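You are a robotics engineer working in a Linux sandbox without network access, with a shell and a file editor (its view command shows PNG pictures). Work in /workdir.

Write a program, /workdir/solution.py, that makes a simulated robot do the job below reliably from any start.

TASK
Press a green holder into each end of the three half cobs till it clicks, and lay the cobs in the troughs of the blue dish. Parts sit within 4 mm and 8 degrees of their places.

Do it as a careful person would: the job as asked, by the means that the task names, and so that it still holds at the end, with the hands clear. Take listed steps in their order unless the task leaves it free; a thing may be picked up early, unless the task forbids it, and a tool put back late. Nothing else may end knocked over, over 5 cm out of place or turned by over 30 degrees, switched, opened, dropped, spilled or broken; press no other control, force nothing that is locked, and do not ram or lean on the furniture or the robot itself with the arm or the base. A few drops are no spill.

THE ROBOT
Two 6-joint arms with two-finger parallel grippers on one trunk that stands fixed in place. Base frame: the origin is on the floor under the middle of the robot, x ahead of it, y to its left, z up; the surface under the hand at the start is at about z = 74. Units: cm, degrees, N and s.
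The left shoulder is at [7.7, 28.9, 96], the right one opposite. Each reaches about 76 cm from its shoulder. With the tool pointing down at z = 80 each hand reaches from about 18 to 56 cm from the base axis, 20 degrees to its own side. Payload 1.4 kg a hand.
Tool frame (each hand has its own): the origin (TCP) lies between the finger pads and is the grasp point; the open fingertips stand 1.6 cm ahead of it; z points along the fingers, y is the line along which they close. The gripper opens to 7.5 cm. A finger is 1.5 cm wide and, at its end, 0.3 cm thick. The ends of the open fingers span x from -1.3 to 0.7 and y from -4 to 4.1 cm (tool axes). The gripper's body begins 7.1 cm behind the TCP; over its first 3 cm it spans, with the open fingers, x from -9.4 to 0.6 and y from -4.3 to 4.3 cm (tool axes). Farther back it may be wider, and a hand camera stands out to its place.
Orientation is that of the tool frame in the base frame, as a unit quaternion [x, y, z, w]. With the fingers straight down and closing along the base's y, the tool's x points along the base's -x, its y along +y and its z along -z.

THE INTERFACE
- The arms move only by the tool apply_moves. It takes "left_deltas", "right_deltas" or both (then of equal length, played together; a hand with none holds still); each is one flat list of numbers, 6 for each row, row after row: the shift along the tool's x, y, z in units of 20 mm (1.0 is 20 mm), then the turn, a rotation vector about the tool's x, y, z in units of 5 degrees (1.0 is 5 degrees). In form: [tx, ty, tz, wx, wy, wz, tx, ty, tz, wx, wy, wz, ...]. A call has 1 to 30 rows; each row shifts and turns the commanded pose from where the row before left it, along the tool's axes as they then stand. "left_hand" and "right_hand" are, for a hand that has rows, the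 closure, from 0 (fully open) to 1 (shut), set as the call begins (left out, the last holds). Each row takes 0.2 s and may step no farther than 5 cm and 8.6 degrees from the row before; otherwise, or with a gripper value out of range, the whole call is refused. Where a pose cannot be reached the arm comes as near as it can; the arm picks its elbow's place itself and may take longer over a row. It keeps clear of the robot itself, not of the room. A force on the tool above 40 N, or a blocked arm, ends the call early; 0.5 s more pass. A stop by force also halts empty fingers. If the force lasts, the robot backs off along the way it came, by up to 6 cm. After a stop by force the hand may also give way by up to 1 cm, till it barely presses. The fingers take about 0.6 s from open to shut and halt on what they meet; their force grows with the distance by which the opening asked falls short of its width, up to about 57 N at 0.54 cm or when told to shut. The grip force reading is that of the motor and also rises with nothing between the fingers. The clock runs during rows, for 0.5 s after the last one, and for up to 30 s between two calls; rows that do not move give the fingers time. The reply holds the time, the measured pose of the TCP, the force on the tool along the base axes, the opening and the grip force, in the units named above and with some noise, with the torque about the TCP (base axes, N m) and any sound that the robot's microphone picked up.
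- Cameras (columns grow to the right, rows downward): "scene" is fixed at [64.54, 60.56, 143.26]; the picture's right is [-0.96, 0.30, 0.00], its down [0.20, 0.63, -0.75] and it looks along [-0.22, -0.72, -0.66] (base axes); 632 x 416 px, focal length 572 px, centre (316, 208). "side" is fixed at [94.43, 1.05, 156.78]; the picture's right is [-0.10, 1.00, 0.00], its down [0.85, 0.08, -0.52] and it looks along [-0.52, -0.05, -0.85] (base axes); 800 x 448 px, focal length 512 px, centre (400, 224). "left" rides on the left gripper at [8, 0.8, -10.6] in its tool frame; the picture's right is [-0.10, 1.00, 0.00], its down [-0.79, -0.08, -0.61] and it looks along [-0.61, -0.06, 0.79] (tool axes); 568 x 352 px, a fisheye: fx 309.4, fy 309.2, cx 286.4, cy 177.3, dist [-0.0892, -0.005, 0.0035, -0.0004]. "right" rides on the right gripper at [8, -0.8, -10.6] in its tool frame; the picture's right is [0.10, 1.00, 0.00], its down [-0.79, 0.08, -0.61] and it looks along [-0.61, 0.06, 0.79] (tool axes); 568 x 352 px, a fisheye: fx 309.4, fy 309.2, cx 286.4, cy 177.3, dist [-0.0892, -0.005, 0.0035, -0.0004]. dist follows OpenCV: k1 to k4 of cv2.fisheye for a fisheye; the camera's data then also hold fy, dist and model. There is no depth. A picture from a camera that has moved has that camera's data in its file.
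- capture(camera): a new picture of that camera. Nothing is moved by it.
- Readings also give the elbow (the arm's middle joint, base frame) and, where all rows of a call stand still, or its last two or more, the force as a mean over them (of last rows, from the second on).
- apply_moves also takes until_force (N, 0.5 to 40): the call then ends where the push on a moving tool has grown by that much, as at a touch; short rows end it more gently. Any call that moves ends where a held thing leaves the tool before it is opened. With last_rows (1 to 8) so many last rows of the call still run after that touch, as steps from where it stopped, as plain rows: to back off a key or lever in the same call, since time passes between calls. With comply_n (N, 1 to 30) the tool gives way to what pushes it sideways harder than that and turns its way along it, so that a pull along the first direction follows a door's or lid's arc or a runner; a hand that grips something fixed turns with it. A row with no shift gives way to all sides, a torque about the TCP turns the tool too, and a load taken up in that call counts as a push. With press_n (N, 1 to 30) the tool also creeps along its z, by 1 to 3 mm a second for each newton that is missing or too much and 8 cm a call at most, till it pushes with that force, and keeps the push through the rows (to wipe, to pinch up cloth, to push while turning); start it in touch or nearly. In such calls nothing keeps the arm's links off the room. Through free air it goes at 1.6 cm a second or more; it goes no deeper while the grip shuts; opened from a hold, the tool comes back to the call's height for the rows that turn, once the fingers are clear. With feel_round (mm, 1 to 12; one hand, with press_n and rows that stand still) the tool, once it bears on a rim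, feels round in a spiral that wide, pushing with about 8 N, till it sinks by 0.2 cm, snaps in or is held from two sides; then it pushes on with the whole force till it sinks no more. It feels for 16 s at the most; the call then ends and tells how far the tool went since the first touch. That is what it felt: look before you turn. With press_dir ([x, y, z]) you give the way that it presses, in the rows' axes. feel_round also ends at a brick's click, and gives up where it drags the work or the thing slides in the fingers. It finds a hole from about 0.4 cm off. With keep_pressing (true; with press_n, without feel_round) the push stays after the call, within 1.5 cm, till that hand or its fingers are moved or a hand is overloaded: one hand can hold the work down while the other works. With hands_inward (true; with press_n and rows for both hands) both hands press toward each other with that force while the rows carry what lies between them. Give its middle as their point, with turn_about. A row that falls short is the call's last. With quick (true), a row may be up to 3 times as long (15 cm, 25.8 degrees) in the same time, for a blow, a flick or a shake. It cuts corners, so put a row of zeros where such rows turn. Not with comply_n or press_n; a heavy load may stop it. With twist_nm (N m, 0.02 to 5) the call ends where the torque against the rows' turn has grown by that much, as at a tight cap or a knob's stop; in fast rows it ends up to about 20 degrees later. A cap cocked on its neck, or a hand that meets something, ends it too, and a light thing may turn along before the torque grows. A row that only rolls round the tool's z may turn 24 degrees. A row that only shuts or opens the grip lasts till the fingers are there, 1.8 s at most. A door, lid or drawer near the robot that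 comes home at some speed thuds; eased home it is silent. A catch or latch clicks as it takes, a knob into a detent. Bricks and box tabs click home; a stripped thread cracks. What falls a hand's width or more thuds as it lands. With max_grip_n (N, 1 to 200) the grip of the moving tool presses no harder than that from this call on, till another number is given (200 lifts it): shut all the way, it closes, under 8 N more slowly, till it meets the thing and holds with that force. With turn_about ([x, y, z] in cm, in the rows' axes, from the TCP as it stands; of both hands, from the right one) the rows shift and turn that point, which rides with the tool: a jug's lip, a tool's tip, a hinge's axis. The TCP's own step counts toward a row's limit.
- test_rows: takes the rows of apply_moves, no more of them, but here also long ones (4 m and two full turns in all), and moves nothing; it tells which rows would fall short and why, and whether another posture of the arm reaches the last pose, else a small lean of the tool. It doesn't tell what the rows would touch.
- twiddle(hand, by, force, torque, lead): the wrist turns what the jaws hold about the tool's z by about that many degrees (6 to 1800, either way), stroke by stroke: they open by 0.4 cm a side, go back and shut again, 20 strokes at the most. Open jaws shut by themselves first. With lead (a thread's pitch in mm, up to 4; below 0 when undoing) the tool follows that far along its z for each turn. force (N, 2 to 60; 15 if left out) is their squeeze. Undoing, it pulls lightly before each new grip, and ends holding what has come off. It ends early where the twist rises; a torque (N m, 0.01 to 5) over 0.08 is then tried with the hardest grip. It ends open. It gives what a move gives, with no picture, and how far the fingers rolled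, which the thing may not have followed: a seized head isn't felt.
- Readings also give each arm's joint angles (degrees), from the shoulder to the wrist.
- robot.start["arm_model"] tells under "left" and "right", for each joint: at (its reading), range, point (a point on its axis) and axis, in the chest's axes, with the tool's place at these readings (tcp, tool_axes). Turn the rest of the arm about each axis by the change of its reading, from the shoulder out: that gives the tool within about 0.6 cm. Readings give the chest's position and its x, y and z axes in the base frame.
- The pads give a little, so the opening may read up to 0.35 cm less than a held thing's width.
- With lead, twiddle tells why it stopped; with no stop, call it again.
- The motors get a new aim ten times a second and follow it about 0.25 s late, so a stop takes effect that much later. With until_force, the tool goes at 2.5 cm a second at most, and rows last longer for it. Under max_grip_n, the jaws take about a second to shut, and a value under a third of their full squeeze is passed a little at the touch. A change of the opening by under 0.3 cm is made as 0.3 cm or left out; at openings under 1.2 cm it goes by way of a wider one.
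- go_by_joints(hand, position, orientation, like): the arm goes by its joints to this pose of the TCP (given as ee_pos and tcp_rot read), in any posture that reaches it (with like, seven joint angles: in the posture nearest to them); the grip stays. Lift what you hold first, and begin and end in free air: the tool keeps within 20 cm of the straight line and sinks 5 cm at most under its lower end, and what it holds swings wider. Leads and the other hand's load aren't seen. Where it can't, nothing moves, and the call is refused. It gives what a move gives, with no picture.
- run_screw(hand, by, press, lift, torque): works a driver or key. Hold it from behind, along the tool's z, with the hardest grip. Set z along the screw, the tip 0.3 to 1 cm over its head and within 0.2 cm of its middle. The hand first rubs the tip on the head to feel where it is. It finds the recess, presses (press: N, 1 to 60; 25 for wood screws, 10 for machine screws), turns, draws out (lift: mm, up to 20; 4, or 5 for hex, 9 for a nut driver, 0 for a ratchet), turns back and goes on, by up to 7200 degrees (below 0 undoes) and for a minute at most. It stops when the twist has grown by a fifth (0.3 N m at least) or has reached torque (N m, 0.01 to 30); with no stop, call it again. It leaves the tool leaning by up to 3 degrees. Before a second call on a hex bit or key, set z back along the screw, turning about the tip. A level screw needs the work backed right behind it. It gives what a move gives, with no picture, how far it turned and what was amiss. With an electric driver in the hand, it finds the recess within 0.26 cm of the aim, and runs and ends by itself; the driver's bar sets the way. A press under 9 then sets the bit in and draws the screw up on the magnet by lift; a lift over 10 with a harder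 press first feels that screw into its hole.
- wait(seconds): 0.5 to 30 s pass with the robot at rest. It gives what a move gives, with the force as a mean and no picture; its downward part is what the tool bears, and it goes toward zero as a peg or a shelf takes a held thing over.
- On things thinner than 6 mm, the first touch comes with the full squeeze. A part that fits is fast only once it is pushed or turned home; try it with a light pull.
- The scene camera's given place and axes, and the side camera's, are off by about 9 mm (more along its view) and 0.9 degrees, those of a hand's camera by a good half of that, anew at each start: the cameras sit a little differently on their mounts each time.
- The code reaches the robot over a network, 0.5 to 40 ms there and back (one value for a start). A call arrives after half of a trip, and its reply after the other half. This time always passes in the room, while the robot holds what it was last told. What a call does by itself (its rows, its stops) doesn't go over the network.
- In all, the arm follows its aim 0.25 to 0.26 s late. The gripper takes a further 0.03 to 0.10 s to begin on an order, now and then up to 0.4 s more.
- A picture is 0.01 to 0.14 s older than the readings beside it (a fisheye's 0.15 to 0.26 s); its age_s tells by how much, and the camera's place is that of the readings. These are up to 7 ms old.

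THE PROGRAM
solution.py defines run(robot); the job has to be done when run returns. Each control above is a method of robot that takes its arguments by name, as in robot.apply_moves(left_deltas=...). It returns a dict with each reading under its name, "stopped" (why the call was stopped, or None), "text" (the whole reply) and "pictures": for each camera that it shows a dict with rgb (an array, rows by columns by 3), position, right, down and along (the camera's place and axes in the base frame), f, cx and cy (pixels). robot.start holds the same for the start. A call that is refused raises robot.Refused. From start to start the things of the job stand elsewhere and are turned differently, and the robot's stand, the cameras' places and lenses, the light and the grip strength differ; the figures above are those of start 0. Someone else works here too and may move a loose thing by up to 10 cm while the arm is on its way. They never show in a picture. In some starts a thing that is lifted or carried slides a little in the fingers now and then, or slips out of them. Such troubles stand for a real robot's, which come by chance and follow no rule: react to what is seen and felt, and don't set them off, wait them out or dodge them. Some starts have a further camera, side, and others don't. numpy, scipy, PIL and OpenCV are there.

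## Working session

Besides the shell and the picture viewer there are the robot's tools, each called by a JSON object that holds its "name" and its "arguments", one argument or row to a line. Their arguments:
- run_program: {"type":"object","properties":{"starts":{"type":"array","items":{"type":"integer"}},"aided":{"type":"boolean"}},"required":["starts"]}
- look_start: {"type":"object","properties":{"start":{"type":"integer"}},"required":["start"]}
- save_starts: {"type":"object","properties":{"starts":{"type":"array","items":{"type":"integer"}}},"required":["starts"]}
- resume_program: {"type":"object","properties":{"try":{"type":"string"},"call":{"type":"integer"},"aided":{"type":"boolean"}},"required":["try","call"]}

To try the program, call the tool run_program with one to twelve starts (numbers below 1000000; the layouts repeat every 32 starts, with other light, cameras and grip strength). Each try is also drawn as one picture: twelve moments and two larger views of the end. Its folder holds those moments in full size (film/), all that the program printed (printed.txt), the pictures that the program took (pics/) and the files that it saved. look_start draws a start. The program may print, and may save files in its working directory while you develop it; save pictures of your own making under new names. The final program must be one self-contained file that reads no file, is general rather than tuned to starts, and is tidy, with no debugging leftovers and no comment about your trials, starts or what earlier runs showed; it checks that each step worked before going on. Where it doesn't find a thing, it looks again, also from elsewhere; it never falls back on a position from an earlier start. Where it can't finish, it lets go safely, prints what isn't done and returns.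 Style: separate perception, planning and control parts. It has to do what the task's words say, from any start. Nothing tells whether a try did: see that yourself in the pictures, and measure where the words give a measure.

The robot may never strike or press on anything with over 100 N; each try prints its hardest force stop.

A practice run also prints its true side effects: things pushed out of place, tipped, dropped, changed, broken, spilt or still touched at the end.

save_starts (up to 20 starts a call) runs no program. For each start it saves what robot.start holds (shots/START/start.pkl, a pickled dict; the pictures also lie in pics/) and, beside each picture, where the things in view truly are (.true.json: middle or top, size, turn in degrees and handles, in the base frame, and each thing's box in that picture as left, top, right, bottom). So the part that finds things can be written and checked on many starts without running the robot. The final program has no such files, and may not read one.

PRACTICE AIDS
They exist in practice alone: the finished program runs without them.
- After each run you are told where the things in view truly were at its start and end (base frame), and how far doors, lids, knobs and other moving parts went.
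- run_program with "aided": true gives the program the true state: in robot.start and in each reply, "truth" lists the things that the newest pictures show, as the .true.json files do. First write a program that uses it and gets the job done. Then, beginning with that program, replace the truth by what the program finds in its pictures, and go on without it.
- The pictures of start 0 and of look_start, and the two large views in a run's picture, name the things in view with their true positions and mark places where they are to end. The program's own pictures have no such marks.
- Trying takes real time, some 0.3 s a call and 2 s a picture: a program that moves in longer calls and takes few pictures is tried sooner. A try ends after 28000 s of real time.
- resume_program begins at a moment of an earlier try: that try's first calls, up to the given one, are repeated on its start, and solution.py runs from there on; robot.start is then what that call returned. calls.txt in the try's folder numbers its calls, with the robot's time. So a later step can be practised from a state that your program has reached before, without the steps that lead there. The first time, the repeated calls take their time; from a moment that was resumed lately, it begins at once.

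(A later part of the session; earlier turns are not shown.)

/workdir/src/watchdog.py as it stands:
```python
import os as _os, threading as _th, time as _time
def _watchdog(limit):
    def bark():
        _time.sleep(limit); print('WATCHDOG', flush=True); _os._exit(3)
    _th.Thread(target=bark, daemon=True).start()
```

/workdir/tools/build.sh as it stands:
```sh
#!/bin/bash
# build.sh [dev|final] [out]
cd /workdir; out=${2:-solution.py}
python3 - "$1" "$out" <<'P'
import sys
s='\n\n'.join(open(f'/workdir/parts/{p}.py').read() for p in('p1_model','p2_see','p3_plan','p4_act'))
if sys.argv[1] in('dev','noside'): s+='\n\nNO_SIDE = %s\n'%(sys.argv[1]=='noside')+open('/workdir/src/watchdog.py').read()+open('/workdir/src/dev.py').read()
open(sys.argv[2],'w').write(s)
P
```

```bash
cd /workdir && export OMP_NUM_THREADS=1 && (timeout 570 python3 tools/quick.py $(seq 0 31) 2>&1 | cut -c1-160)
```

```text
0 OK 15s {'dr': 2, 'ca': 6, 'se': 0} cobs R R R L {}
1 OK 9s {'dr': 1, 'ca': 2, 'se': 0} cobs R R L {}
2 OK 14s {'dr': 2, 'ca': 6, 'se': 0} cobs L R R R {}
3 OK 27s {'dr': 3, 'ca': 8, 'se': 0} cobs L L R R L {}
4 OK 14s {'dr': 1, 'ca': 5, 'se': 0} cobs R R L {}
5 OK 10s {'dr': 1, 'ca': 6, 'se': 0} cobs L R R L {}
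6 OK 14s {'dr': 2, 'ca': 6, 'se': 0} cobs L R R R {}
7 OK 13s {'dr': 1, 'ca': 4, 'se': 0} cobs R R L {}
8 OK 9s {'dr': 0, 'ca': 5, 'se': 0} cobs R R L {}
9 OK 15s {'dr': 1, 'ca': 4, 'se': 0} cobs R R L {}
10 OK 12s {'dr': 1, 'ca': 5, 'se': 0} cobs R R L {}
11 OK 9s {'dr': 0, 'ca': 3, 'se': 0} cobs R L L R {}
12 OK 9s {'dr': 0, 'ca': 5, 'se': 0} cobs R R L {}
13 OK 11s {'dr': 0, 'ca': 6, 'se': 0} cobs L L L {}
14 OK 8s {'dr': 0, 'ca': 6, 'se': 0} cobs L L L {}
15 OK 30s {'dr': 3, 'ca': 8, 'se': 1} cobs R R L L R {}
16 OK 10s {'dr': 0, 'ca': 5, 'se': 0} cobs R R L {}
17 OK 10s {'dr': 1, 'ca': 6, 'se': 0} cobs L R R L {}
18 OK 9s {'dr': 0, 'ca': 6, 'se': 0} cobs L L L {}
19 OK 10s {'dr': 2, 'ca': 4, 'se': 0} cobs L R L R {}
20 OK 22s {'dr': 2, 'ca': 8, 'se': 2} cobs L R R L L {}
21 OK 13s {'dr': 1, 'ca': 5, 'se': 0} cobs R R L {}
22 OK 10s {'dr': 0, 'ca': 7, 'se': 0} cobs L L L {}
23 OK 20s {'dr': 1, 'ca': 6, 'se': 1} cobs R R L L {} caLl:h8/11
24 OK 20s {'dr': 1, 'ca': 7, 'se': 0} cobs L R R L {} caLl:h4/27 taRl:c4/15
25 OK 16s {'dr': 2, 'ca': 6, 'se': 0} cobs L R R L {}
26 OK 19s {'dr': 3, 'ca': 9, 'se': 2} cobs L L L R R R L {}
27 OK 10s {'dr': 1, 'ca': 6, 'se': 1} cobs L R R L R {}
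28 OK 13s {'dr': 2, 'ca': 5, 'se': 0} cobs L R R L {}
29 OK 18s {'dr': 1, 'ca': 6, 'se': 0} cobs R R L {}
30 OK 6s {'dr': 0, 'ca': 4, 'se': 0} cobs R R L {}
31 OK 9s {'dr': 0, 'ca': 7, 'se': 0} cobs L L L L {}
```

```bash
cd /workdir && cp -r parts src/parts_v10 && tools/build.sh final && md5sum solution.py && wc -l solution.py && awk 'length>120{print FILENAME": "FNR}' solution.py; python3 -m py_compile solution.py && python3 -m pyflakes solution.py 2>&1 | head; grep -n "open(\|pickle\|truth\|print(" solution.py; diff src/final_run034.py solution.py; cat tools/measure.py
```

```text
14323dc591c871a7db85a3c57279014a  solution.py
2429 solution.py
python3.13: No module named pyflakes
1802:            print('Trouble:', refusal)
2235:                print('Trouble:', trouble)
2409:                print('Trouble:', trouble)
2420:        print('Not done: ' + '; '.join(faults) if faults else 'Done.')
183a184
> RIM_HEIGHT = 1.7        # of the dish's edge above the table, between its notches and its top
349a351
>         self.removals = 0       # times that it has been moved out of a holder's way
685a688,690
>     def above_dish(self, points):
>         return (abs(transform(inverse(self.dish.place()), points)[..., :2]) < DISH.half_size[:2]).all(-1)
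> 
687c692,702
<         return (abs((inverse(self.dish.place()) @ place)[:2, 3]) < DISH.half_size[:2]).all()
---
>         return self.above_dish(place[None, :3, 3])[0]
> 
>     def lean_on_rim(self, cob):
>         """Tilts a cob that lies beside the dish so that no part of it cuts the rim; False if none does."""
>         poses = cob.place() @ rot(Y, np.radians(np.arange(-24, 25, 2)))
>         balls = balls_of(cob.bodies(poses))
>         rises = (TABLE + RIM_HEIGHT * self.above_dish(balls[..., :3]) + balls[..., 3] - balls[..., Z]).max(-1)
>         leans = rises.min() > .15
>         if leans:
>             cob.pose.value = shift(z=rises.min()) @ poses[rises.argmin()]
>         return leans
690c705
<         """Notes that a thing lies at about this place: on the table, or else on the dish."""
---
>         """Notes that a thing lies at about this place: on the table, on the dish, or leaning on its rim."""
698c713,714
<         self.filter.loosen(thing.pose, PROPPED_SPREAD if on_dish and not in_trough else LYING_SPREAD, 0)
---
>         propped = not in_trough if on_dish else thing.kind is COB and self.lean_on_rim(thing)
>         self.filter.loosen(thing.pose, PROPPED_SPREAD if propped else LYING_SPREAD, 0)
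1254,1255c1270,1271
<         """The bodies that will stand in the dish when the job is done."""
<         parts = [(COB, np.eye(4))] + [(HOLDER, mouth(end) @ SEATED) for end in (-1, 1)]
---
>         """The bodies that will stand in the dish when the job is done, with some play along the troughs."""
>         parts = [(COB, np.eye(4))] + [(HOLDER, mouth(end) @ SEATED @ shift(-.5)) for end in (-1, 1)]
1288a1305,1307
>         obstacles = [*self.obstacles([thing]), *more_obstacles]
>         if thing.kind is HOLDER and is_covered(thing, place, obstacles):
>             return []
1290c1309,1313
<         score = self.rate(arm, tools, grips.opening, [*self.obstacles([thing]), *more_obstacles]) - grips.penalty
---
>         score = self.rate(arm, tools, grips.opening, obstacles)
>         able = np.isfinite(score)
>         shut = np.full(able.sum(), 2 * thing.kind.half_size[Y])
>         score[able] = np.minimum(score[able], self.rate(arm, tools[able], shut, obstacles))
>         score -= grips.penalty
1365c1388
<         carry = CARRY_GRIPS[thing.kind]
---
>         carry = LAYING_GRIPS if thing.kind is COB and self.scene.over_dish(thing.place()) else CARRY_GRIPS[thing.kind]
1424c1447
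<         """Keeps lanes for raking the holders, and returns the things that lie in these."""
---
>         """Keeps lanes for raking the holders, and returns the things that hang over the holders or lie in these."""
1428,1429c1451,1453
<         return [thing for thing in movable
<                 if thing not in holders and clearance(balls_of(thing.bodies()), self.lanes) < 1]
---
>         lifted = [body for holder in holders for body in holder.bodies(shift(z=2) @ holder.place())]
>         return list(dict.fromkeys(thing for needed in (lifted, self.lanes) for thing in movable
>                                   if thing not in holders and clearance(balls_of(thing.bodies()), needed) < 1))
1650a1675,1680
> def is_covered(thing, place, obstacles):
>     """Whether a thing that is lifted from a place would catch under one of the obstacles."""
>     gaps = clearance(balls_of(thing.bodies(shift(z=np.arange(4.0)) @ place)), obstacles)
>     return gaps[1:].min() < min(gaps[0] - .1, .3)
> 
> 
2276,2277c2306
<         blockers = planner.blockers(far)
<         for thing in blockers:
---
>         for thing in planner.blockers([holder for holder in far if planner.ease_of_grip(holder) <= 0]):
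2280c2309,2310
<             if thing.failures < 4 and any(self.relay(thing, arm, grips, free) for arm, grips in takers):
---
>             if thing.failures + thing.removals < 4 and any(self.relay(thing, *taker, free) for taker in takers):
>                 thing.removals += 1
"""stdin lines: start | dish x y yaw | 3 cobs x y yaw | 6 holders x y"""
import sys,numpy as np
for l in sys.stdin:
    n,d,c,h=[np.array(p.split(),float) for p in l.split('|')];c=c.reshape(3,3);h=h.reshape(-1,2)
    a=np.radians(d[2]);R=np.array([[np.cos(a),np.sin(a)],[-np.sin(a),np.cos(a)]]);L=(c[:,:2]-d[:2])@R.T;k=np.round(L[:,1]/6.55);L[:,1]-=6.55*k
    ang=abs((c[:,2]-d[2]+90)%180-90);e=np.linalg.norm(L,axis=1)
    seats=np.concatenate([c[:,:2]+s*6.2*np.c_[np.cos(np.radians(c[:,2])),np.sin(np.radians(c[:,2]))] for s in(-1,1)])
    he=np.linalg.norm(seats[:,None]-h,axis=-1).min(1).max() if len(h) else 0
    print(int(n[0]),'OK ' if sorted(k)==[-1,0,1] and e.max()<.4 and ang.max()<8 and he<.4 else 'BAD','cobs',e.round(2),'angle',ang.max(),'holders %.2f'%he)
```

{"name": "run_program", "arguments": {
  "starts": [2074,2051,2063,2068,2048,2049,2053,2056,2061,2071],
  "aided": false
}}

```text
start 2074: the program ran to its end; ended at 980 s after 589 calls; force stops 0; side effects: none; picture: runs/040_start2074/film.png
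truly, at the start (base frame, cm): corn dish middle [60.7, 3.5, 75.0], turned -140.0 degrees; half corn cob middle [61.7, 26.1, 76.2], turned -155.0 degrees; half corn cob middle [48.4, 18.4, 76.2], turned -148.0 degrees; half corn cob middle [34.1, -2.4, 76.2], turned 44.0 degrees; corn holder middle [73.5, 22.1, 74.9], turned -102.0 degrees; corn holder middle [69.1, 16.2, 74.9], turned -24.0 degrees; corn holder middle [75.2, 9.8, 74.9], turned -146.0 degrees; corn holder middle [47.4, -5.4, 74.9], turned -30.0 degrees; corn holder middle [43.4, -19.8, 74.9], turned -5.0 degrees; corn holder middle [57.7, -10.9, 74.9], turned 88.0 degrees; leaflet middle [33.7, -56.3, 87.3], turned -135.0 degrees; thick bamboo piece middle [32.2, -33.3, 75.0], turned 41.0 degrees; iron frame middle [18.0, -40.7, 74.9], turned -135.0 degrees; tee bamboo piece middle [24.0, -25.2, 75.0], turned -47.0 degrees; notched bamboo piece middle [10.3, -54.4, 75.0], turned -42.0 degrees; zigzag bamboo piece middle [34.9, -22.8, 75.0], turned -133.0 degrees
truly, at the end (base frame, cm): corn dish middle [60.6, 3.6, 75.0], turned -140.0 degrees; half corn cob middle [64.9, -1.6, 76.9], turned -140.0 degrees; half corn cob middle [60.6, 3.5, 76.9], turned -140.0 degrees; half corn cob middle [56.3, 8.7, 77.0], turned 40.0 degrees; corn holder middle [55.9, -0.5, 76.9], turned 130.0 degrees; corn holder middle [69.6, 2.5, 76.9], turned -50.0 degrees; corn holder middle [65.4, 7.6, 76.9], turned -50.0 degrees; corn holder middle [51.6, 4.7, 77.0], turned 130.0 degrees; corn holder middle [61.0, 12.7, 77.0], turned -50.0 degrees; corn holder middle [60.1, -5.6, 76.9], turned -50.0 degrees; thick bamboo piece middle [32.2, -33.3, 75.0], turned 41.0 degrees; zigzag bamboo piece middle [34.9, -22.8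, 75.0], turned -133.0 degrees; tee bamboo piece middle [24.0, -25.2, 75.0], turned -47.0 degrees; crooked bamboo piece middle [26.7, -13.4, 75.0], turned -45.0 degrees; leaflet middle [33.7, -56.3, 87.3], turned -135.0 degrees; iron frame middle [18.0, -40.7, 74.9], turned -135.0 degrees
Done.

start 2051: the program ran to its end; ended at 907 s after 533 calls; force stops 0; side effects: none; picture: runs/040_start2051/film.png
truly, at the start (base frame, cm): corn dish middle [53.3, -4.4, 75.0], turned -134.0 degrees; half corn cob middle [58.2, 24.1, 76.2], turned 0.0 degrees; half corn cob middle [47.1, 13.5, 76.2], turned -138.0 degrees; half corn cob middle [27.8, -4.3, 76.2], turned -152.0 degrees; corn holder middle [68.7, 15.1, 74.9], turned -114.0 degrees; corn holder middle [64.7, 0.5, 74.9], turned -59.0 degrees; corn holder middle [68.7, 7.1, 74.9], turned -158.0 degrees; corn holder middle [43.9, -9.3, 74.9], turned -43.0 degrees; corn holder middle [33.6, -18.0, 74.9], turned 35.0 degrees; corn holder middle [38.9, -22.8, 74.9], turned 91.0 degrees; crooked bamboo piece middle [19.6, -20.4, 75.0], turned -45.0 degrees; zigzag bamboo piece middle [27.8, -29.9, 75.0], turned -133.0 degrees; tee bamboo piece middle [17.0, -32.2, 75.0], turned -47.0 degrees; hooked bamboo piece middle [10.5, -23.9, 75.0], turned -131.0 degrees; thick bamboo piece middle [25.1, -40.4, 75.0], turned 41.0 degrees; leaflet middle [69.0, -20.3, 87.3], turned -136.0 degrees
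truly, at the end (base frame, cm): corn dish middle [53.3, -4.4, 75.0], turned -134.0 degrees; half corn cob middle [53.2, -4.4, 76.9], turned 47.0 degrees; half corn cob middle [57.8, -9.1, 76.9], turned -133.0 degrees; half corn cob middle [48.5, 0.3, 77.0], turned 46.0 degrees; corn holder middle [49.0, -9.0, 76.9], turned -43.0 degrees; corn holder middle [57.5, 0.1, 76.9], turned 137.0 degrees; corn holder middle [44.2, -4.2, 77.0], turned 136.0 degrees; corn holder middle [62.1, -4.5, 76.9], turned -43.0 degrees; corn holder middle [52.8, 4.8, 77.0], turned -44.0 degrees; corn holder middle [53.6, -13.6, 76.9], turned -43.0 degrees; zigzag bamboo piece middle [27.8, -29.9, 75.0], turned -133.0 degrees; thick bamboo piece middle [25.1, -40.4, 75.0], turned 41.0 degrees; crooked bamboo piece middle [19.6, -20.4, 75.0], turned -45.0 degrees; tee bamboo piece middle [17.0, -32.2, 75.0], turned -47.0 degrees; hooked bamboo piece middle [10.5, -23.9, 75.0], turned -131.0 degrees; iron frame middle [11.0, -47.7, 74.9], turned -135.0 degrees
Done.

start 2063: the program ran to its end; ended at 1026 s after 603 calls; force stops 0; side effects: none; picture: runs/040_start2063/film.png
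truly, at the start (base frame, cm): corn dish middle [59.2, -6.0, 75.0], turned -133.0 degrees; half corn cob middle [60.4, 19.6, 76.2], turned -141.0 degrees; half corn cob middle [49.4, 8.8, 76.2], turned -150.0 degrees; half corn cob middle [33.0, -11.2, 76.2], turned -179.0 degrees; corn holder middle [73.2, 11.7, 74.9], turned -86.0 degrees; corn holder middle [66.0, 9.5, 74.9], turned -38.0 degrees; corn holder middle [72.9, -0.3, 74.9], turned -130.0 degrees; corn holder middle [42.3, -8.1, 74.9], turned -33.0 degrees; corn holder middle [42.8, -18.9, 74.9], turned 34.0 degrees; corn holder middle [53.4, -22.8, 74.9], turned 57.0 degrees; crooked bamboo piece middle [26.7, -20.4, 75.0], turned -45.0 degrees; zigzag bamboo piece middle [34.9, -29.9, 75.0], turned -133.0 degrees; tee bamboo piece middle [24.0, -32.2, 75.0], turned -47.0 degrees; hooked bamboo piece middle [17.5, -23.9, 75.0], turned -131.0 degrees; thick bamboo piece middle [32.2, -40.4, 75.0], turned 41.0 degrees; long bamboo piece middle [12.2, -33.2, 75.0], turned -132.0 degrees
truly, at the end (base frame, cm): corn dish middle [59.1, -5.9, 75.0], turned -132.0 degrees; half corn cob middle [54.4, -1.5, 77.0], turned -132.0 degrees; half corn cob middle [64.2, -10.3, 77.0], turned -132.0 degrees; half corn cob middle [59.1, -6.1, 77.0], turned -132.0 degrees; corn holder middle [54.9, -10.7, 77.0], turned -42.0 degrees; corn holder middle [60.0, -14.9, 77.0], turned -42.0 degrees; corn holder middle [68.4, -5.7, 77.0], turned 137.0 degrees; corn holder middle [63.3, -1.5, 77.0], turned -42.0 degrees; corn holder middle [50.2, -6.1, 76.9], turned -42.0 degrees; corn holder middle [58.6, 3.1, 76.9], turned -43.0 degrees; zigzag bamboo piece middle [34.9, -29.9, 75.0], turned -133.0 degrees; tee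 bamboo piece middle [24.0, -32.2, 75.0], turned -47.0 degrees; thick bamboo piece middle [32.2, -40.4, 75.0], turned 41.0 degrees; crooked bamboo piece middle [26.7, -20.4, 75.0], turned -45.0 degrees; hooked bamboo piece middle [17.5, -23.9, 75.0], turned -131.0 degrees; long bamboo piece middle [12.2, -33.2, 75.0], turned -132.0 degrees
Done.

start 2068: the program ran to its end; ended at 909 s after 566 calls; force stops 0; side effects: none; picture: runs/040_start2068/film.png
truly, at the start (base frame, cm): corn dish middle [61.6, 6.3, 75.0], turned -137.0 degrees; half corn cob middle [56.0, 25.5, 76.2], turned -104.0 degrees; half corn cob middle [45.1, 14.9, 76.2], turned -144.0 degrees; half corn cob middle [34.8, -0.4, 76.2], turned 25.0 degrees; corn holder middle [69.4, 24.3, 74.9], turned -112.0 degrees; corn holder middle [68.7, 14.3, 74.9], turned -39.0 degrees; corn holder middle [74.4, 18.9, 74.9], turned -167.0 degrees; corn holder middle [55.6, -9.5, 74.9], turned -18.0 degrees; corn holder middle [48.8, -6.7, 74.9], turned 48.0 degrees; corn holder middle [45.5, -16.1, 74.9], turned 46.0 degrees; leaflet middle [33.7, -56.3, 87.3], turned -135.0 degrees; thick bamboo piece middle [32.2, -33.3, 75.0], turned 41.0 degrees; iron frame middle [18.0, -40.7, 74.9], turned -135.0 degrees; tee bamboo piece middle [24.0, -25.2, 75.0], turned -47.0 degrees; zigzag bamboo piece middle [34.9, -22.8, 75.0], turned -133.0 degrees; notched bamboo piece middle [10.3, -54.4, 75.0], turned -42.0 degrees
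truly, at the end (base frame, cm): corn dish middle [61.6, 6.3, 75.0], turned -137.0 degrees; half corn cob middle [61.5, 6.2, 76.9], turned 43.0 degrees; half corn cob middle [57.2, 11.1, 77.0], turned -137.0 degrees; half corn cob middle [66.0, 1.4, 76.9], turned 43.0 degrees; corn holder middle [61.5, -2.9, 76.9], turned -47.0 degrees; corn holder middle [57.0, 2.0, 76.9], turned 133.0 degrees; corn holder middle [70.6, 5.6, 76.9], turned -47.0 degrees; corn holder middle [66.0, 10.5, 76.9], turned 133.0 degrees; corn holder middle [52.6, 6.9, 77.0], turned 133.0 degrees; corn holder middle [61.7, 15.3, 77.0], turned -47.0 degrees; thick bamboo piece middle [32.2, -33.3, 75.0], turned 41.0 degrees; zigzag bamboo piece middle [34.9, -22.8, 75.0], turned -133.0 degrees; tee bamboo piece middle [24.0, -25.2, 75.0], turned -47.0 degrees; crooked bamboo piece middle [26.7, -13.4, 75.0], turned -45.0 degrees; iron frame middle [18.0, -40.7, 74.9], turned -135.0 degrees; leaflet middle [33.7, -56.3, 87.3], turned -135.0 degrees
Done.

start 2048: the program ran to its end; ended at 854 s after 549 calls; force stops 0; side effects: none; picture: runs/040_start2048/film.png
truly, at the start (base frame, cm): corn dish middle [52.3, -9.2, 75.0], turned -138.0 degrees; half corn cob middle [54.2, 15.4, 76.2], turned -163.0 degrees; half corn cob middle [39.1, -0.3, 76.2], turned -131.0 degrees; half corn cob middle [29.1, -11.1, 76.2], turned -72.0 degrees; corn holder middle [46.5, 7.9, 74.9], turned -121.0 degrees; corn holder middle [63.3, 2.4, 74.9], turned -92.0 degrees; corn holder middle [74.4, -1.6, 74.9], turned -121.0 degrees; corn holder middle [44.9, -20.5, 74.9], turned -25.0 degrees; corn holder middle [36.4, -27.7, 74.9], turned 5.0 degrees; corn holder middle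 [40.0, -32.0, 74.9], turned 56.0 degrees; crooked bamboo piece middle [19.6, -27.5, 75.0], turned -45.0 degrees; zigzag bamboo piece middle [27.8, -37.0, 75.0], turned -133.0 degrees; hooked bamboo piece middle [10.5, -31.0, 75.0], turned -131.0 degrees; tee bamboo piece middle [17.0, -39.3, 75.0], turned -47.0 degrees; thick bamboo piece middle [25.1, -47.4, 75.0], turned 41.0 degrees; leaflet middle [66.6, -29.2, 87.3], turned -137.0 degrees
truly, at the end (base frame, cm): corn dish middle [52.3, -9.2, 75.0], turned -138.0 degrees; half corn cob middle [48.0, -4.2, 77.0], turned -138.0 degrees; half corn cob middle [56.7, -14.2, 76.9], turned 42.0 degrees; half corn cob middle [52.4, -9.2, 76.9], turned -138.0 degrees; corn holder middle [61.3, -10.0, 76.9], turned 132.0 degrees; corn holder middle [52.1, -18.4, 76.9], turned -48.0 degrees; corn holder middle [43.4, -8.3, 77.0], turned 132.0 degrees; corn holder middle [57.0, -5.0, 76.9], turned -48.0 degrees; corn holder middle [47.8, -13.3, 76.9], turned -48.0 degrees; corn holder middle [52.5, 0.0, 77.0], turned -48.0 degrees; zigzag bamboo piece middle [27.8, -37.0, 75.0], turned -133.0 degrees; crooked bamboo piece middle [19.6, -27.5, 75.0], turned -45.0 degrees; thick bamboo piece middle [25.1, -47.4, 75.0], turned 41.0 degrees; tee bamboo piece middle [17.0, -39.3, 75.0], turned -47.0 degrees; hooked bamboo piece middle [10.5, -31.0, 75.0], turned -131.0 degrees; leaflet middle [66.6, -29.2, 87.3], turned -137.0 degrees
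Trouble: the holder did not click in
Done.

start 2049: the program ran to its end; ended at 737 s after 449 calls; force stops 0; side effects: none; picture: runs/040_start2049/film.png
truly, at the start (base frame, cm): corn dish middle [55.8, -0.6, 75.0], turned -127.0 degrees; half corn cob middle [57.4, 22.5, 76.2], turned 30.0 degrees; half corn cob middle [41.5, 10.3, 76.2], turned -135.0 degrees; half corn cob middle [34.6, -4.5, 76.2], turned 35.0 degrees; corn holder middle [62.1, 16.6, 74.9], turned -108.0 degrees; corn holder middle [65.8, 9.1, 74.9], turned -34.0 degrees; corn holder middle [75.7, 10.2, 74.9], turned -176.0 degrees; corn holder middle [50.9, -13.3, 74.9], turned -53.0 degrees; corn holder middle [33.8, -14.3, 74.9], turned 53.0 degrees; corn holder middle [41.3, -10.5, 74.9], turned 55.0 degrees; crooked bamboo piece middle [23.1, -16.9, 75.0], turned -45.0 degrees; zigzag bamboo piece middle [31.3, -26.4, 75.0], turned -133.0 degrees; tee bamboo piece middle [20.5, -28.7, 75.0], turned -47.0 degrees; hooked bamboo piece middle [14.0, -20.4, 75.0], turned -131.0 degrees; thick bamboo piece middle [28.6, -36.8, 75.0], turned 41.0 degrees; long bamboo piece middle [8.7, -29.6, 75.0], turned -132.0 degrees
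truly, at the end (base frame, cm): corn dish middle [55.8, -0.6, 75.0], turned -127.0 degrees; half corn cob middle [50.6, 3.4, 76.9], turned 53.0 degrees; half corn cob middle [61.0, -4.7, 76.9], turned -128.0 degrees; half corn cob middle [55.8, -0.6, 76.9], turned 53.0 degrees; corn holder middle [64.8, 0.2, 76.9], turned -38.0 degrees; corn holder middle [46.8, -1.5, 76.9], turned 143.0 degrees; corn holder middle [59.5, 4.4, 76.9], turned -37.0 degrees; corn holder middle [54.3, 8.4, 76.9], turned -37.0 degrees; corn holder middle [57.2, -9.6, 76.9], turned -38.0 degrees; corn holder middle [52.0, -5.5, 76.9], turned -37.0 degrees; zigzag bamboo piece middle [31.3, -26.4, 75.0], turned -133.0 degrees; thick bamboo piece middle [28.6, -36.8, 75.0], turned 41.0 degrees; tee bamboo piece middle [20.5, -28.7, 75.0], turned -47.0 degrees; crooked bamboo piece middle [23.1, -16.9, 75.0], turned -45.0 degrees; hooked bamboo piece middle [14.0, -20.4, 75.0], turned -131.0 degrees; leaflet middle [30.2, -59.9, 87.3], turned -135.0 degrees
Done.

start 2053: the program ran to its end; ended at 969 s after 614 calls; force stops 0; side effects: none; picture: runs/040_start2053/film.png
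truly, at the start (base frame, cm): corn dish middle [56.8, -1.6, 75.0], turned -135.0 degrees; half corn cob middle [57.8, 24.0, 76.2], turned 46.0 degrees; half corn cob middle [45.0, 14.7, 76.2], turned -129.0 degrees; half corn cob middle [29.2, -3.7, 76.2], turned -49.0 degrees; corn holder middle [68.0, 19.1, 74.9], turned -119.0 degrees; corn holder middle [65.4, 7.6, 74.9], turned -62.0 degrees; corn holder middle [75.6, 14.2, 74.9], turned -148.0 degrees; corn holder middle [42.1, -7.7, 74.9], turned -14.0 degrees; corn holder middle [33.7, -15.8, 74.9], turned 24.0 degrees; corn holder middle [45.1, -21.8, 74.9], turned 66.0 degrees; crooked bamboo piece middle [23.1, -16.9, 75.0], turned -45.0 degrees; hooked bamboo piece middle [14.0, -20.4, 75.0], turned -131.0 degrees; zigzag bamboo piece middle [31.3, -26.4, 75.0], turned -133.0 degrees; tee bamboo piece middle [20.5, -28.7, 75.0], turned -47.0 degrees; long bamboo piece middle [8.7, -29.6, 75.0], turned -132.0 degrees; thick bamboo piece middle [28.6, -36.8, 75.0], turned 41.0 degrees
truly, at the end (base frame, cm): corn dish middle [56.8, -1.6, 75.0], turned -135.0 degrees; half corn cob middle [52.0, 2.8, 77.0], turned -135.0 degrees; half corn cob middle [56.8, -1.5, 76.9], turned -135.0 degrees; half corn cob middle [61.3, -6.4, 76.9], turned -135.0 degrees; corn holder middle [56.9, -10.7, 76.9], turned -45.0 degrees; corn holder middle [65.8, -2.0, 76.9], turned -45.0 degrees; corn holder middle [47.6, -1.6, 77.0], turned 135.0 degrees; corn holder middle [61.2, 2.8, 76.9], turned -45.0 degrees; corn holder middle [52.4, -5.9, 76.9], turned -45.0 degrees; corn holder middle [56.4, 7.2, 77.0], turned -45.0 degrees; zigzag bamboo piece middle [31.3, -26.4, 75.0], turned -133.0 degrees; thick bamboo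 piece middle [28.6, -36.8, 75.0], turned 41.0 degrees; tee bamboo piece middle [20.5, -28.7, 75.0], turned -47.0 degrees; crooked bamboo piece middle [23.1, -16.9, 75.0], turned -45.0 degrees; hooked bamboo piece middle [14.0, -20.4, 75.0], turned -131.0 degrees; leaflet middle [30.2, -59.9, 87.3], turned -135.0 degrees
Trouble: a holder is not where it was
Trouble: stopped in row 6 (right hand): the held thing left the tool; the commanded pose is now the measured one
Done.

start 2056: the program ran to its end; ended at 753 s after 473 calls; force stops 0; side effects: none; picture: runs/040_start2056/film.png
truly, at the start (base frame, cm): corn dish middle [53.2, -5.2, 75.0], turned -135.0 degrees; half corn cob middle [53.7, 13.7, 76.2], turned 125.0 degrees; half corn cob middle [41.6, 6.7, 76.2], turned -148.0 degrees; half corn cob middle [28.9, -6.5, 76.2], turned -41.0 degrees; corn holder middle [60.0, 20.1, 74.9], turned -135.0 degrees; corn holder middle [61.9, 3.8, 74.9], turned -49.0 degrees; corn holder middle [68.2, 11.2, 74.9], turned -134.0 degrees; corn holder middle [41.1, -13.6, 74.9], turned -31.0 degrees; corn holder middle [27.4, -14.6, 74.9], turned -2.0 degrees; corn holder middle [44.8, -24.4, 74.9], turned 62.0 degrees; crooked bamboo piece middle [19.6, -20.4, 75.0], turned -45.0 degrees; zigzag bamboo piece middle [27.8, -29.9, 75.0], turned -133.0 degrees; tee bamboo piece middle [17.0, -32.2, 75.0], turned -47.0 degrees; thick bamboo piece middle [25.1, -40.4, 75.0], turned 41.0 degrees; leaflet middle [68.0, -21.7, 87.3], turned -135.0 degrees
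truly, at the end (base frame, cm): corn dish middle [53.2, -5.1, 75.0], turned -135.0 degrees; half corn cob middle [48.6, -0.5, 77.0], turned -135.0 degrees; half corn cob middle [53.1, -5.1, 77.0], turned -135.0 degrees; half corn cob middle [58.1, -9.7, 77.0], turned -135.0 degrees; corn holder middle [62.5, -5.4, 77.0], turned -45.0 degrees; corn holder middle [48.7, -9.5, 76.9], turned -45.0 degrees; corn holder middle [57.5, -0.7, 76.9], turned -45.0 degrees; corn holder middle [44.2, -4.9, 77.0], turned 135.0 degrees; corn holder middle [53.7, -14.1, 77.0], turned -45.0 degrees; corn holder middle [53.1, 3.9, 77.0], turned -45.0 degrees; zigzag bamboo piece middle [27.8, -29.9, 75.0], turned -133.0 degrees; thick bamboo piece middle [25.1, -40.4, 75.0], turned 41.0 degrees; crooked bamboo piece middle [19.6, -20.4, 75.0], turned -45.0 degrees; tee bamboo piece middle [17.0, -32.2, 75.0], turned -47.0 degrees; leaflet middle [26.6, -63.4, 87.3], turned -135.0 degrees; iron frame middle [11.0, -47.7, 74.9], turned -135.0 degrees
Trouble: a cob is not where it was
Done.

start 2061: the program ran to its end; ended at 769 s after 445 calls; force stops 0; side effects: none; picture: runs/040_start2061/film.png
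truly, at the start (base frame, cm): corn dish middle [38.0, 39.7, 75.0], turned -92.0 degrees; half corn cob middle [24.4, 60.1, 76.2], turned 179.0 degrees; half corn cob middle [21.4, 48.3, 76.2], turned -73.0 degrees; half corn cob middle [25.5, 24.1, 76.2], turned 73.0 degrees; corn holder middle [36.4, 63.1, 74.9], turned -41.0 degrees; corn holder middle [38.8, 53.5, 74.9], turned -53.0 degrees; corn holder middle [49.2, 62.3, 74.9], turned -123.0 degrees; corn holder middle [39.5, 26.5, 74.9], turned 25.0 degrees; corn holder middle [40.1, 12.9, 74.9], turned 57.0 degrees; corn holder middle [46.9, 23.7, 74.9], turned 76.0 degrees; crooked bamboo piece middle [28.3, 4.4, 75.0], turned 0.0 degrees; hooked bamboo piece middle [24.3, -4.5, 75.0], turned -86.0 degrees; tee bamboo piece middle [34.8, -5.8, 75.0], turned -2.0 degrees; zigzag bamboo piece middle [40.8, 3.5, 75.0], turned -88.0 degrees; long bamboo piece middle [27.1, -14.8, 75.0], turned -87.0 degrees; thick bamboo piece middle [46.3, -5.8, 75.0], turned 86.0 degrees
truly, at the end (base frame, cm): corn dish middle [38.0, 39.7, 75.0], turned -92.0 degrees; half corn cob middle [31.5, 40.1, 76.9], turned -92.0 degrees; half corn cob middle [38.0, 39.7, 76.9], turned -92.0 degrees; half corn cob middle [44.5, 39.6, 76.9], turned 88.0 degrees; corn holder middle [31.3, 33.9, 76.9], turned 178.0 degrees; corn holder middle [37.9, 33.5, 76.9], turned 178.0 degrees; corn holder middle [31.7, 46.3, 76.9], turned 178.0 degrees; corn holder middle [44.3, 33.4, 76.9], turned 178.0 degrees; corn holder middle [44.7, 45.8, 76.9], turned 178.0 degrees; corn holder middle [38.3, 45.9, 76.9], turned -2.0 degrees; stepped bamboo piece middle [33.8, -36.2, 75.0], turned -93.0 degrees; square bamboo piece middle [26.0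, -28.2, 75.0], turned -82.0 degrees; iron frame middle [41.5, -21.0, 74.9], turned -90.0 degrees; notched bamboo piece middle [45.8, -36.2, 75.0], turned 3.0 degrees; long bamboo piece middle [27.1, -14.8, 75.0], turned -87.0 degrees; leaflet middle [61.7, 33.7, 87.3], turned -91.0 degrees
Done.

start 2071: the program ran to its end; ended at 866 s after 557 calls; force stops 0; side effects: none; picture: runs/040_start2071/film.png
truly, at the start (base frame, cm): corn dish middle [53.7, -10.6, 75.0], turned -134.0 degrees; half corn cob middle [53.6, 12.2, 76.2], turned -150.0 degrees; half corn cob middle [39.7, 1.3, 76.2], turned 47.0 degrees; half corn cob middle [28.1, -10.6, 76.2], turned 141.0 degrees; corn holder middle [65.7, 5.7, 74.9], turned -146.0 degrees; corn holder middle [65.4, -4.7, 74.9], turned -43.0 degrees; corn holder middle [73.4, -0.6, 74.9], turned -171.0 degrees; corn holder middle [41.1, -16.0, 74.9], turned -18.0 degrees; corn holder middle [33.7, -21.7, 74.9], turned 27.0 degrees; corn holder middle [48.1, -25.5, 74.9], turned 92.0 degrees; crooked bamboo piece middle [19.6, -27.5, 75.0], turned -45.0 degrees; zigzag bamboo piece middle [27.8, -37.0, 75.0], turned -133.0 degrees; tee bamboo piece middle [17.0, -39.3, 75.0], turned -47.0 degrees; thick bamboo piece middle [25.1, -47.4, 75.0], turned 41.0 degrees; leaflet middle [69.1, -28.1, 87.3], turned -135.0 degrees
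truly, at the end (base frame, cm): corn dish middle [53.7, -10.6, 75.0], turned -134.0 degrees; half corn cob middle [48.9, -5.9, 76.9], turned 46.0 degrees; half corn cob middle [58.3, -15.2, 76.9], turned 46.0 degrees; half corn cob middle [53.6, -10.6, 76.9], turned 46.0 degrees; corn holder middle [54.0, -19.6, 76.9], turned -44.0 degrees; corn holder middle [62.7, -10.7, 76.9], turned -44.0 degrees; corn holder middle [53.3, -1.5, 76.9], turned -44.0 degrees; corn holder middle [49.2, -15.1, 76.9], turned -44.0 degrees; corn holder middle [57.9, -6.2, 76.9], turned -44.0 degrees; corn holder middle [44.6, -10.4, 76.9], turned 136.0 degrees; zigzag bamboo piece middle [27.8, -37.0, 75.0], turned -133.0 degrees; crooked bamboo piece middle [19.6, -27.5, 75.0], turned -45.0 degrees; tee bamboo piece middle [17.0, -39.3, 75.0], turned -47.0 degrees; thick bamboo piece middle [25.1, -47.4, 75.0], turned 41.0 degrees; leaflet middle [69.1, -28.1, 87.3], turned -135.0 degrees; iron frame middle [11.0, -54.8, 74.9], turned -135.0 degrees
Trouble: a holder is not where it was
Done.
```

```bash
cd /workdir && cp solution.py src/final_run040.py && python3 tools/measure.py <<'E'
2074|60.6 3.6 -140|64.9 -1.6 -140 60.6 3.5 -140 56.3 8.7 40|55.9 -0.5 69.6 2.5 65.4 7.6 51.6 4.7 61.0 12.7 60.1 -5.6
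2051|53.3 -4.4 -134|53.2 -4.4 47 57.8 -9.1 -133 48.5 0.3 46|49.0 -9.0 57.5 0.1 44.2 -4.2 62.1 -4.5 52.8 4.8 53.6 -13.6
2063|59.1 -5.9 -132|54.4 -1.5 -132 64.2 -10.3 -132 59.1 -6.1 -132|54.9 -10.7 60.0 -14.9 68.4 -5.7 63.3 -1.5 50.2 -6.1 58.6 3.1
2068|61.6 6.3 -137|61.5 6.2 43 57.2 11.1 -137 66.0 1.4 43|61.5 -2.9 57.0 2.0 70.6 5.6 66.0 10.5 52.6 6.9 61.7 15.3
2048|52.3 -9.2 -138|48.0 -4.2 -138 56.7 -14.2 42 52.4 -9.2 -138|61.3 -10.0 52.1 -18.4 43.4 -8.3 57.0 -5.0 47.8 -13.3 52.5 0.0
2049|55.8 -0.6 -127|50.6 3.4 53 61.0 -4.7 -128 55.8 -0.6 53|64.8 0.2 46.8 -1.5 59.5 4.4 54.3 8.4 57.2 -9.6 52.0 -5.5
2053|56.8 -1.6 -135|52.0 2.8 -135 56.8 -1.5 -135 61.3 -6.4 -135|56.9 -10.7 65.8 -2.0 47.6 -1.6 61.2 2.8 52.4 -5.9 56.4 7.2
2056|53.2 -5.1 -135|48.6 -0.5 -135 53.1 -5.1 -135 58.1 -9.7 -135|62.5 -5.4 48.7 -9.5 57.5 -0.7 44.2 -4.9 53.7 -14.1 53.1 3.9
2061|38.0 39.7 -92|31.5 40.1 -92 38.0 39.7 -92 44.5 39.6 88|31.3 33.9 37.9 33.5 31.7 46.3 44.3 33.4 44.7 45.8 38.3 45.9
2071|53.7 -10.6 -134|48.9 -5.9 46 58.3 -15.2 46 53.6 -10.6 46|54.0 -19.6 62.7 -10.7 53.3 -1.5 49.2 -15.1 57.9 -6.2 44.6 -10.4
E
```

```text
2074 OK  cobs [0.2  0.1  0.12] angle 0.0 holders 0.13
2051 OK  cobs [0.1  0.26 0.17] angle 1.0 holders 0.10
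2063 OK  cobs [0.17 0.23 0.2 ] angle 0.0 holders 0.05
2068 OK  cobs [0.14 0.07 0.13] angle 0.0 holders 0.08
2048 OK  cobs [0.16 0.13 0.1 ] angle 0.0 holders 0.12
2049 OK  cobs [0.07 0.16 0.  ] angle 1.0 holders 0.09
2053 OK  cobs [0.29 0.1  0.21] angle 0.0 holders 0.12
2056 OK  cobs [0.04 0.1  0.27] angle 0.0 holders 0.12
2061 OK  cobs [0.18 0.   0.14] angle 0.0 holders 0.12
2071 OK  cobs [0.17 0.12 0.1 ] angle 0.0 holders 0.11
```

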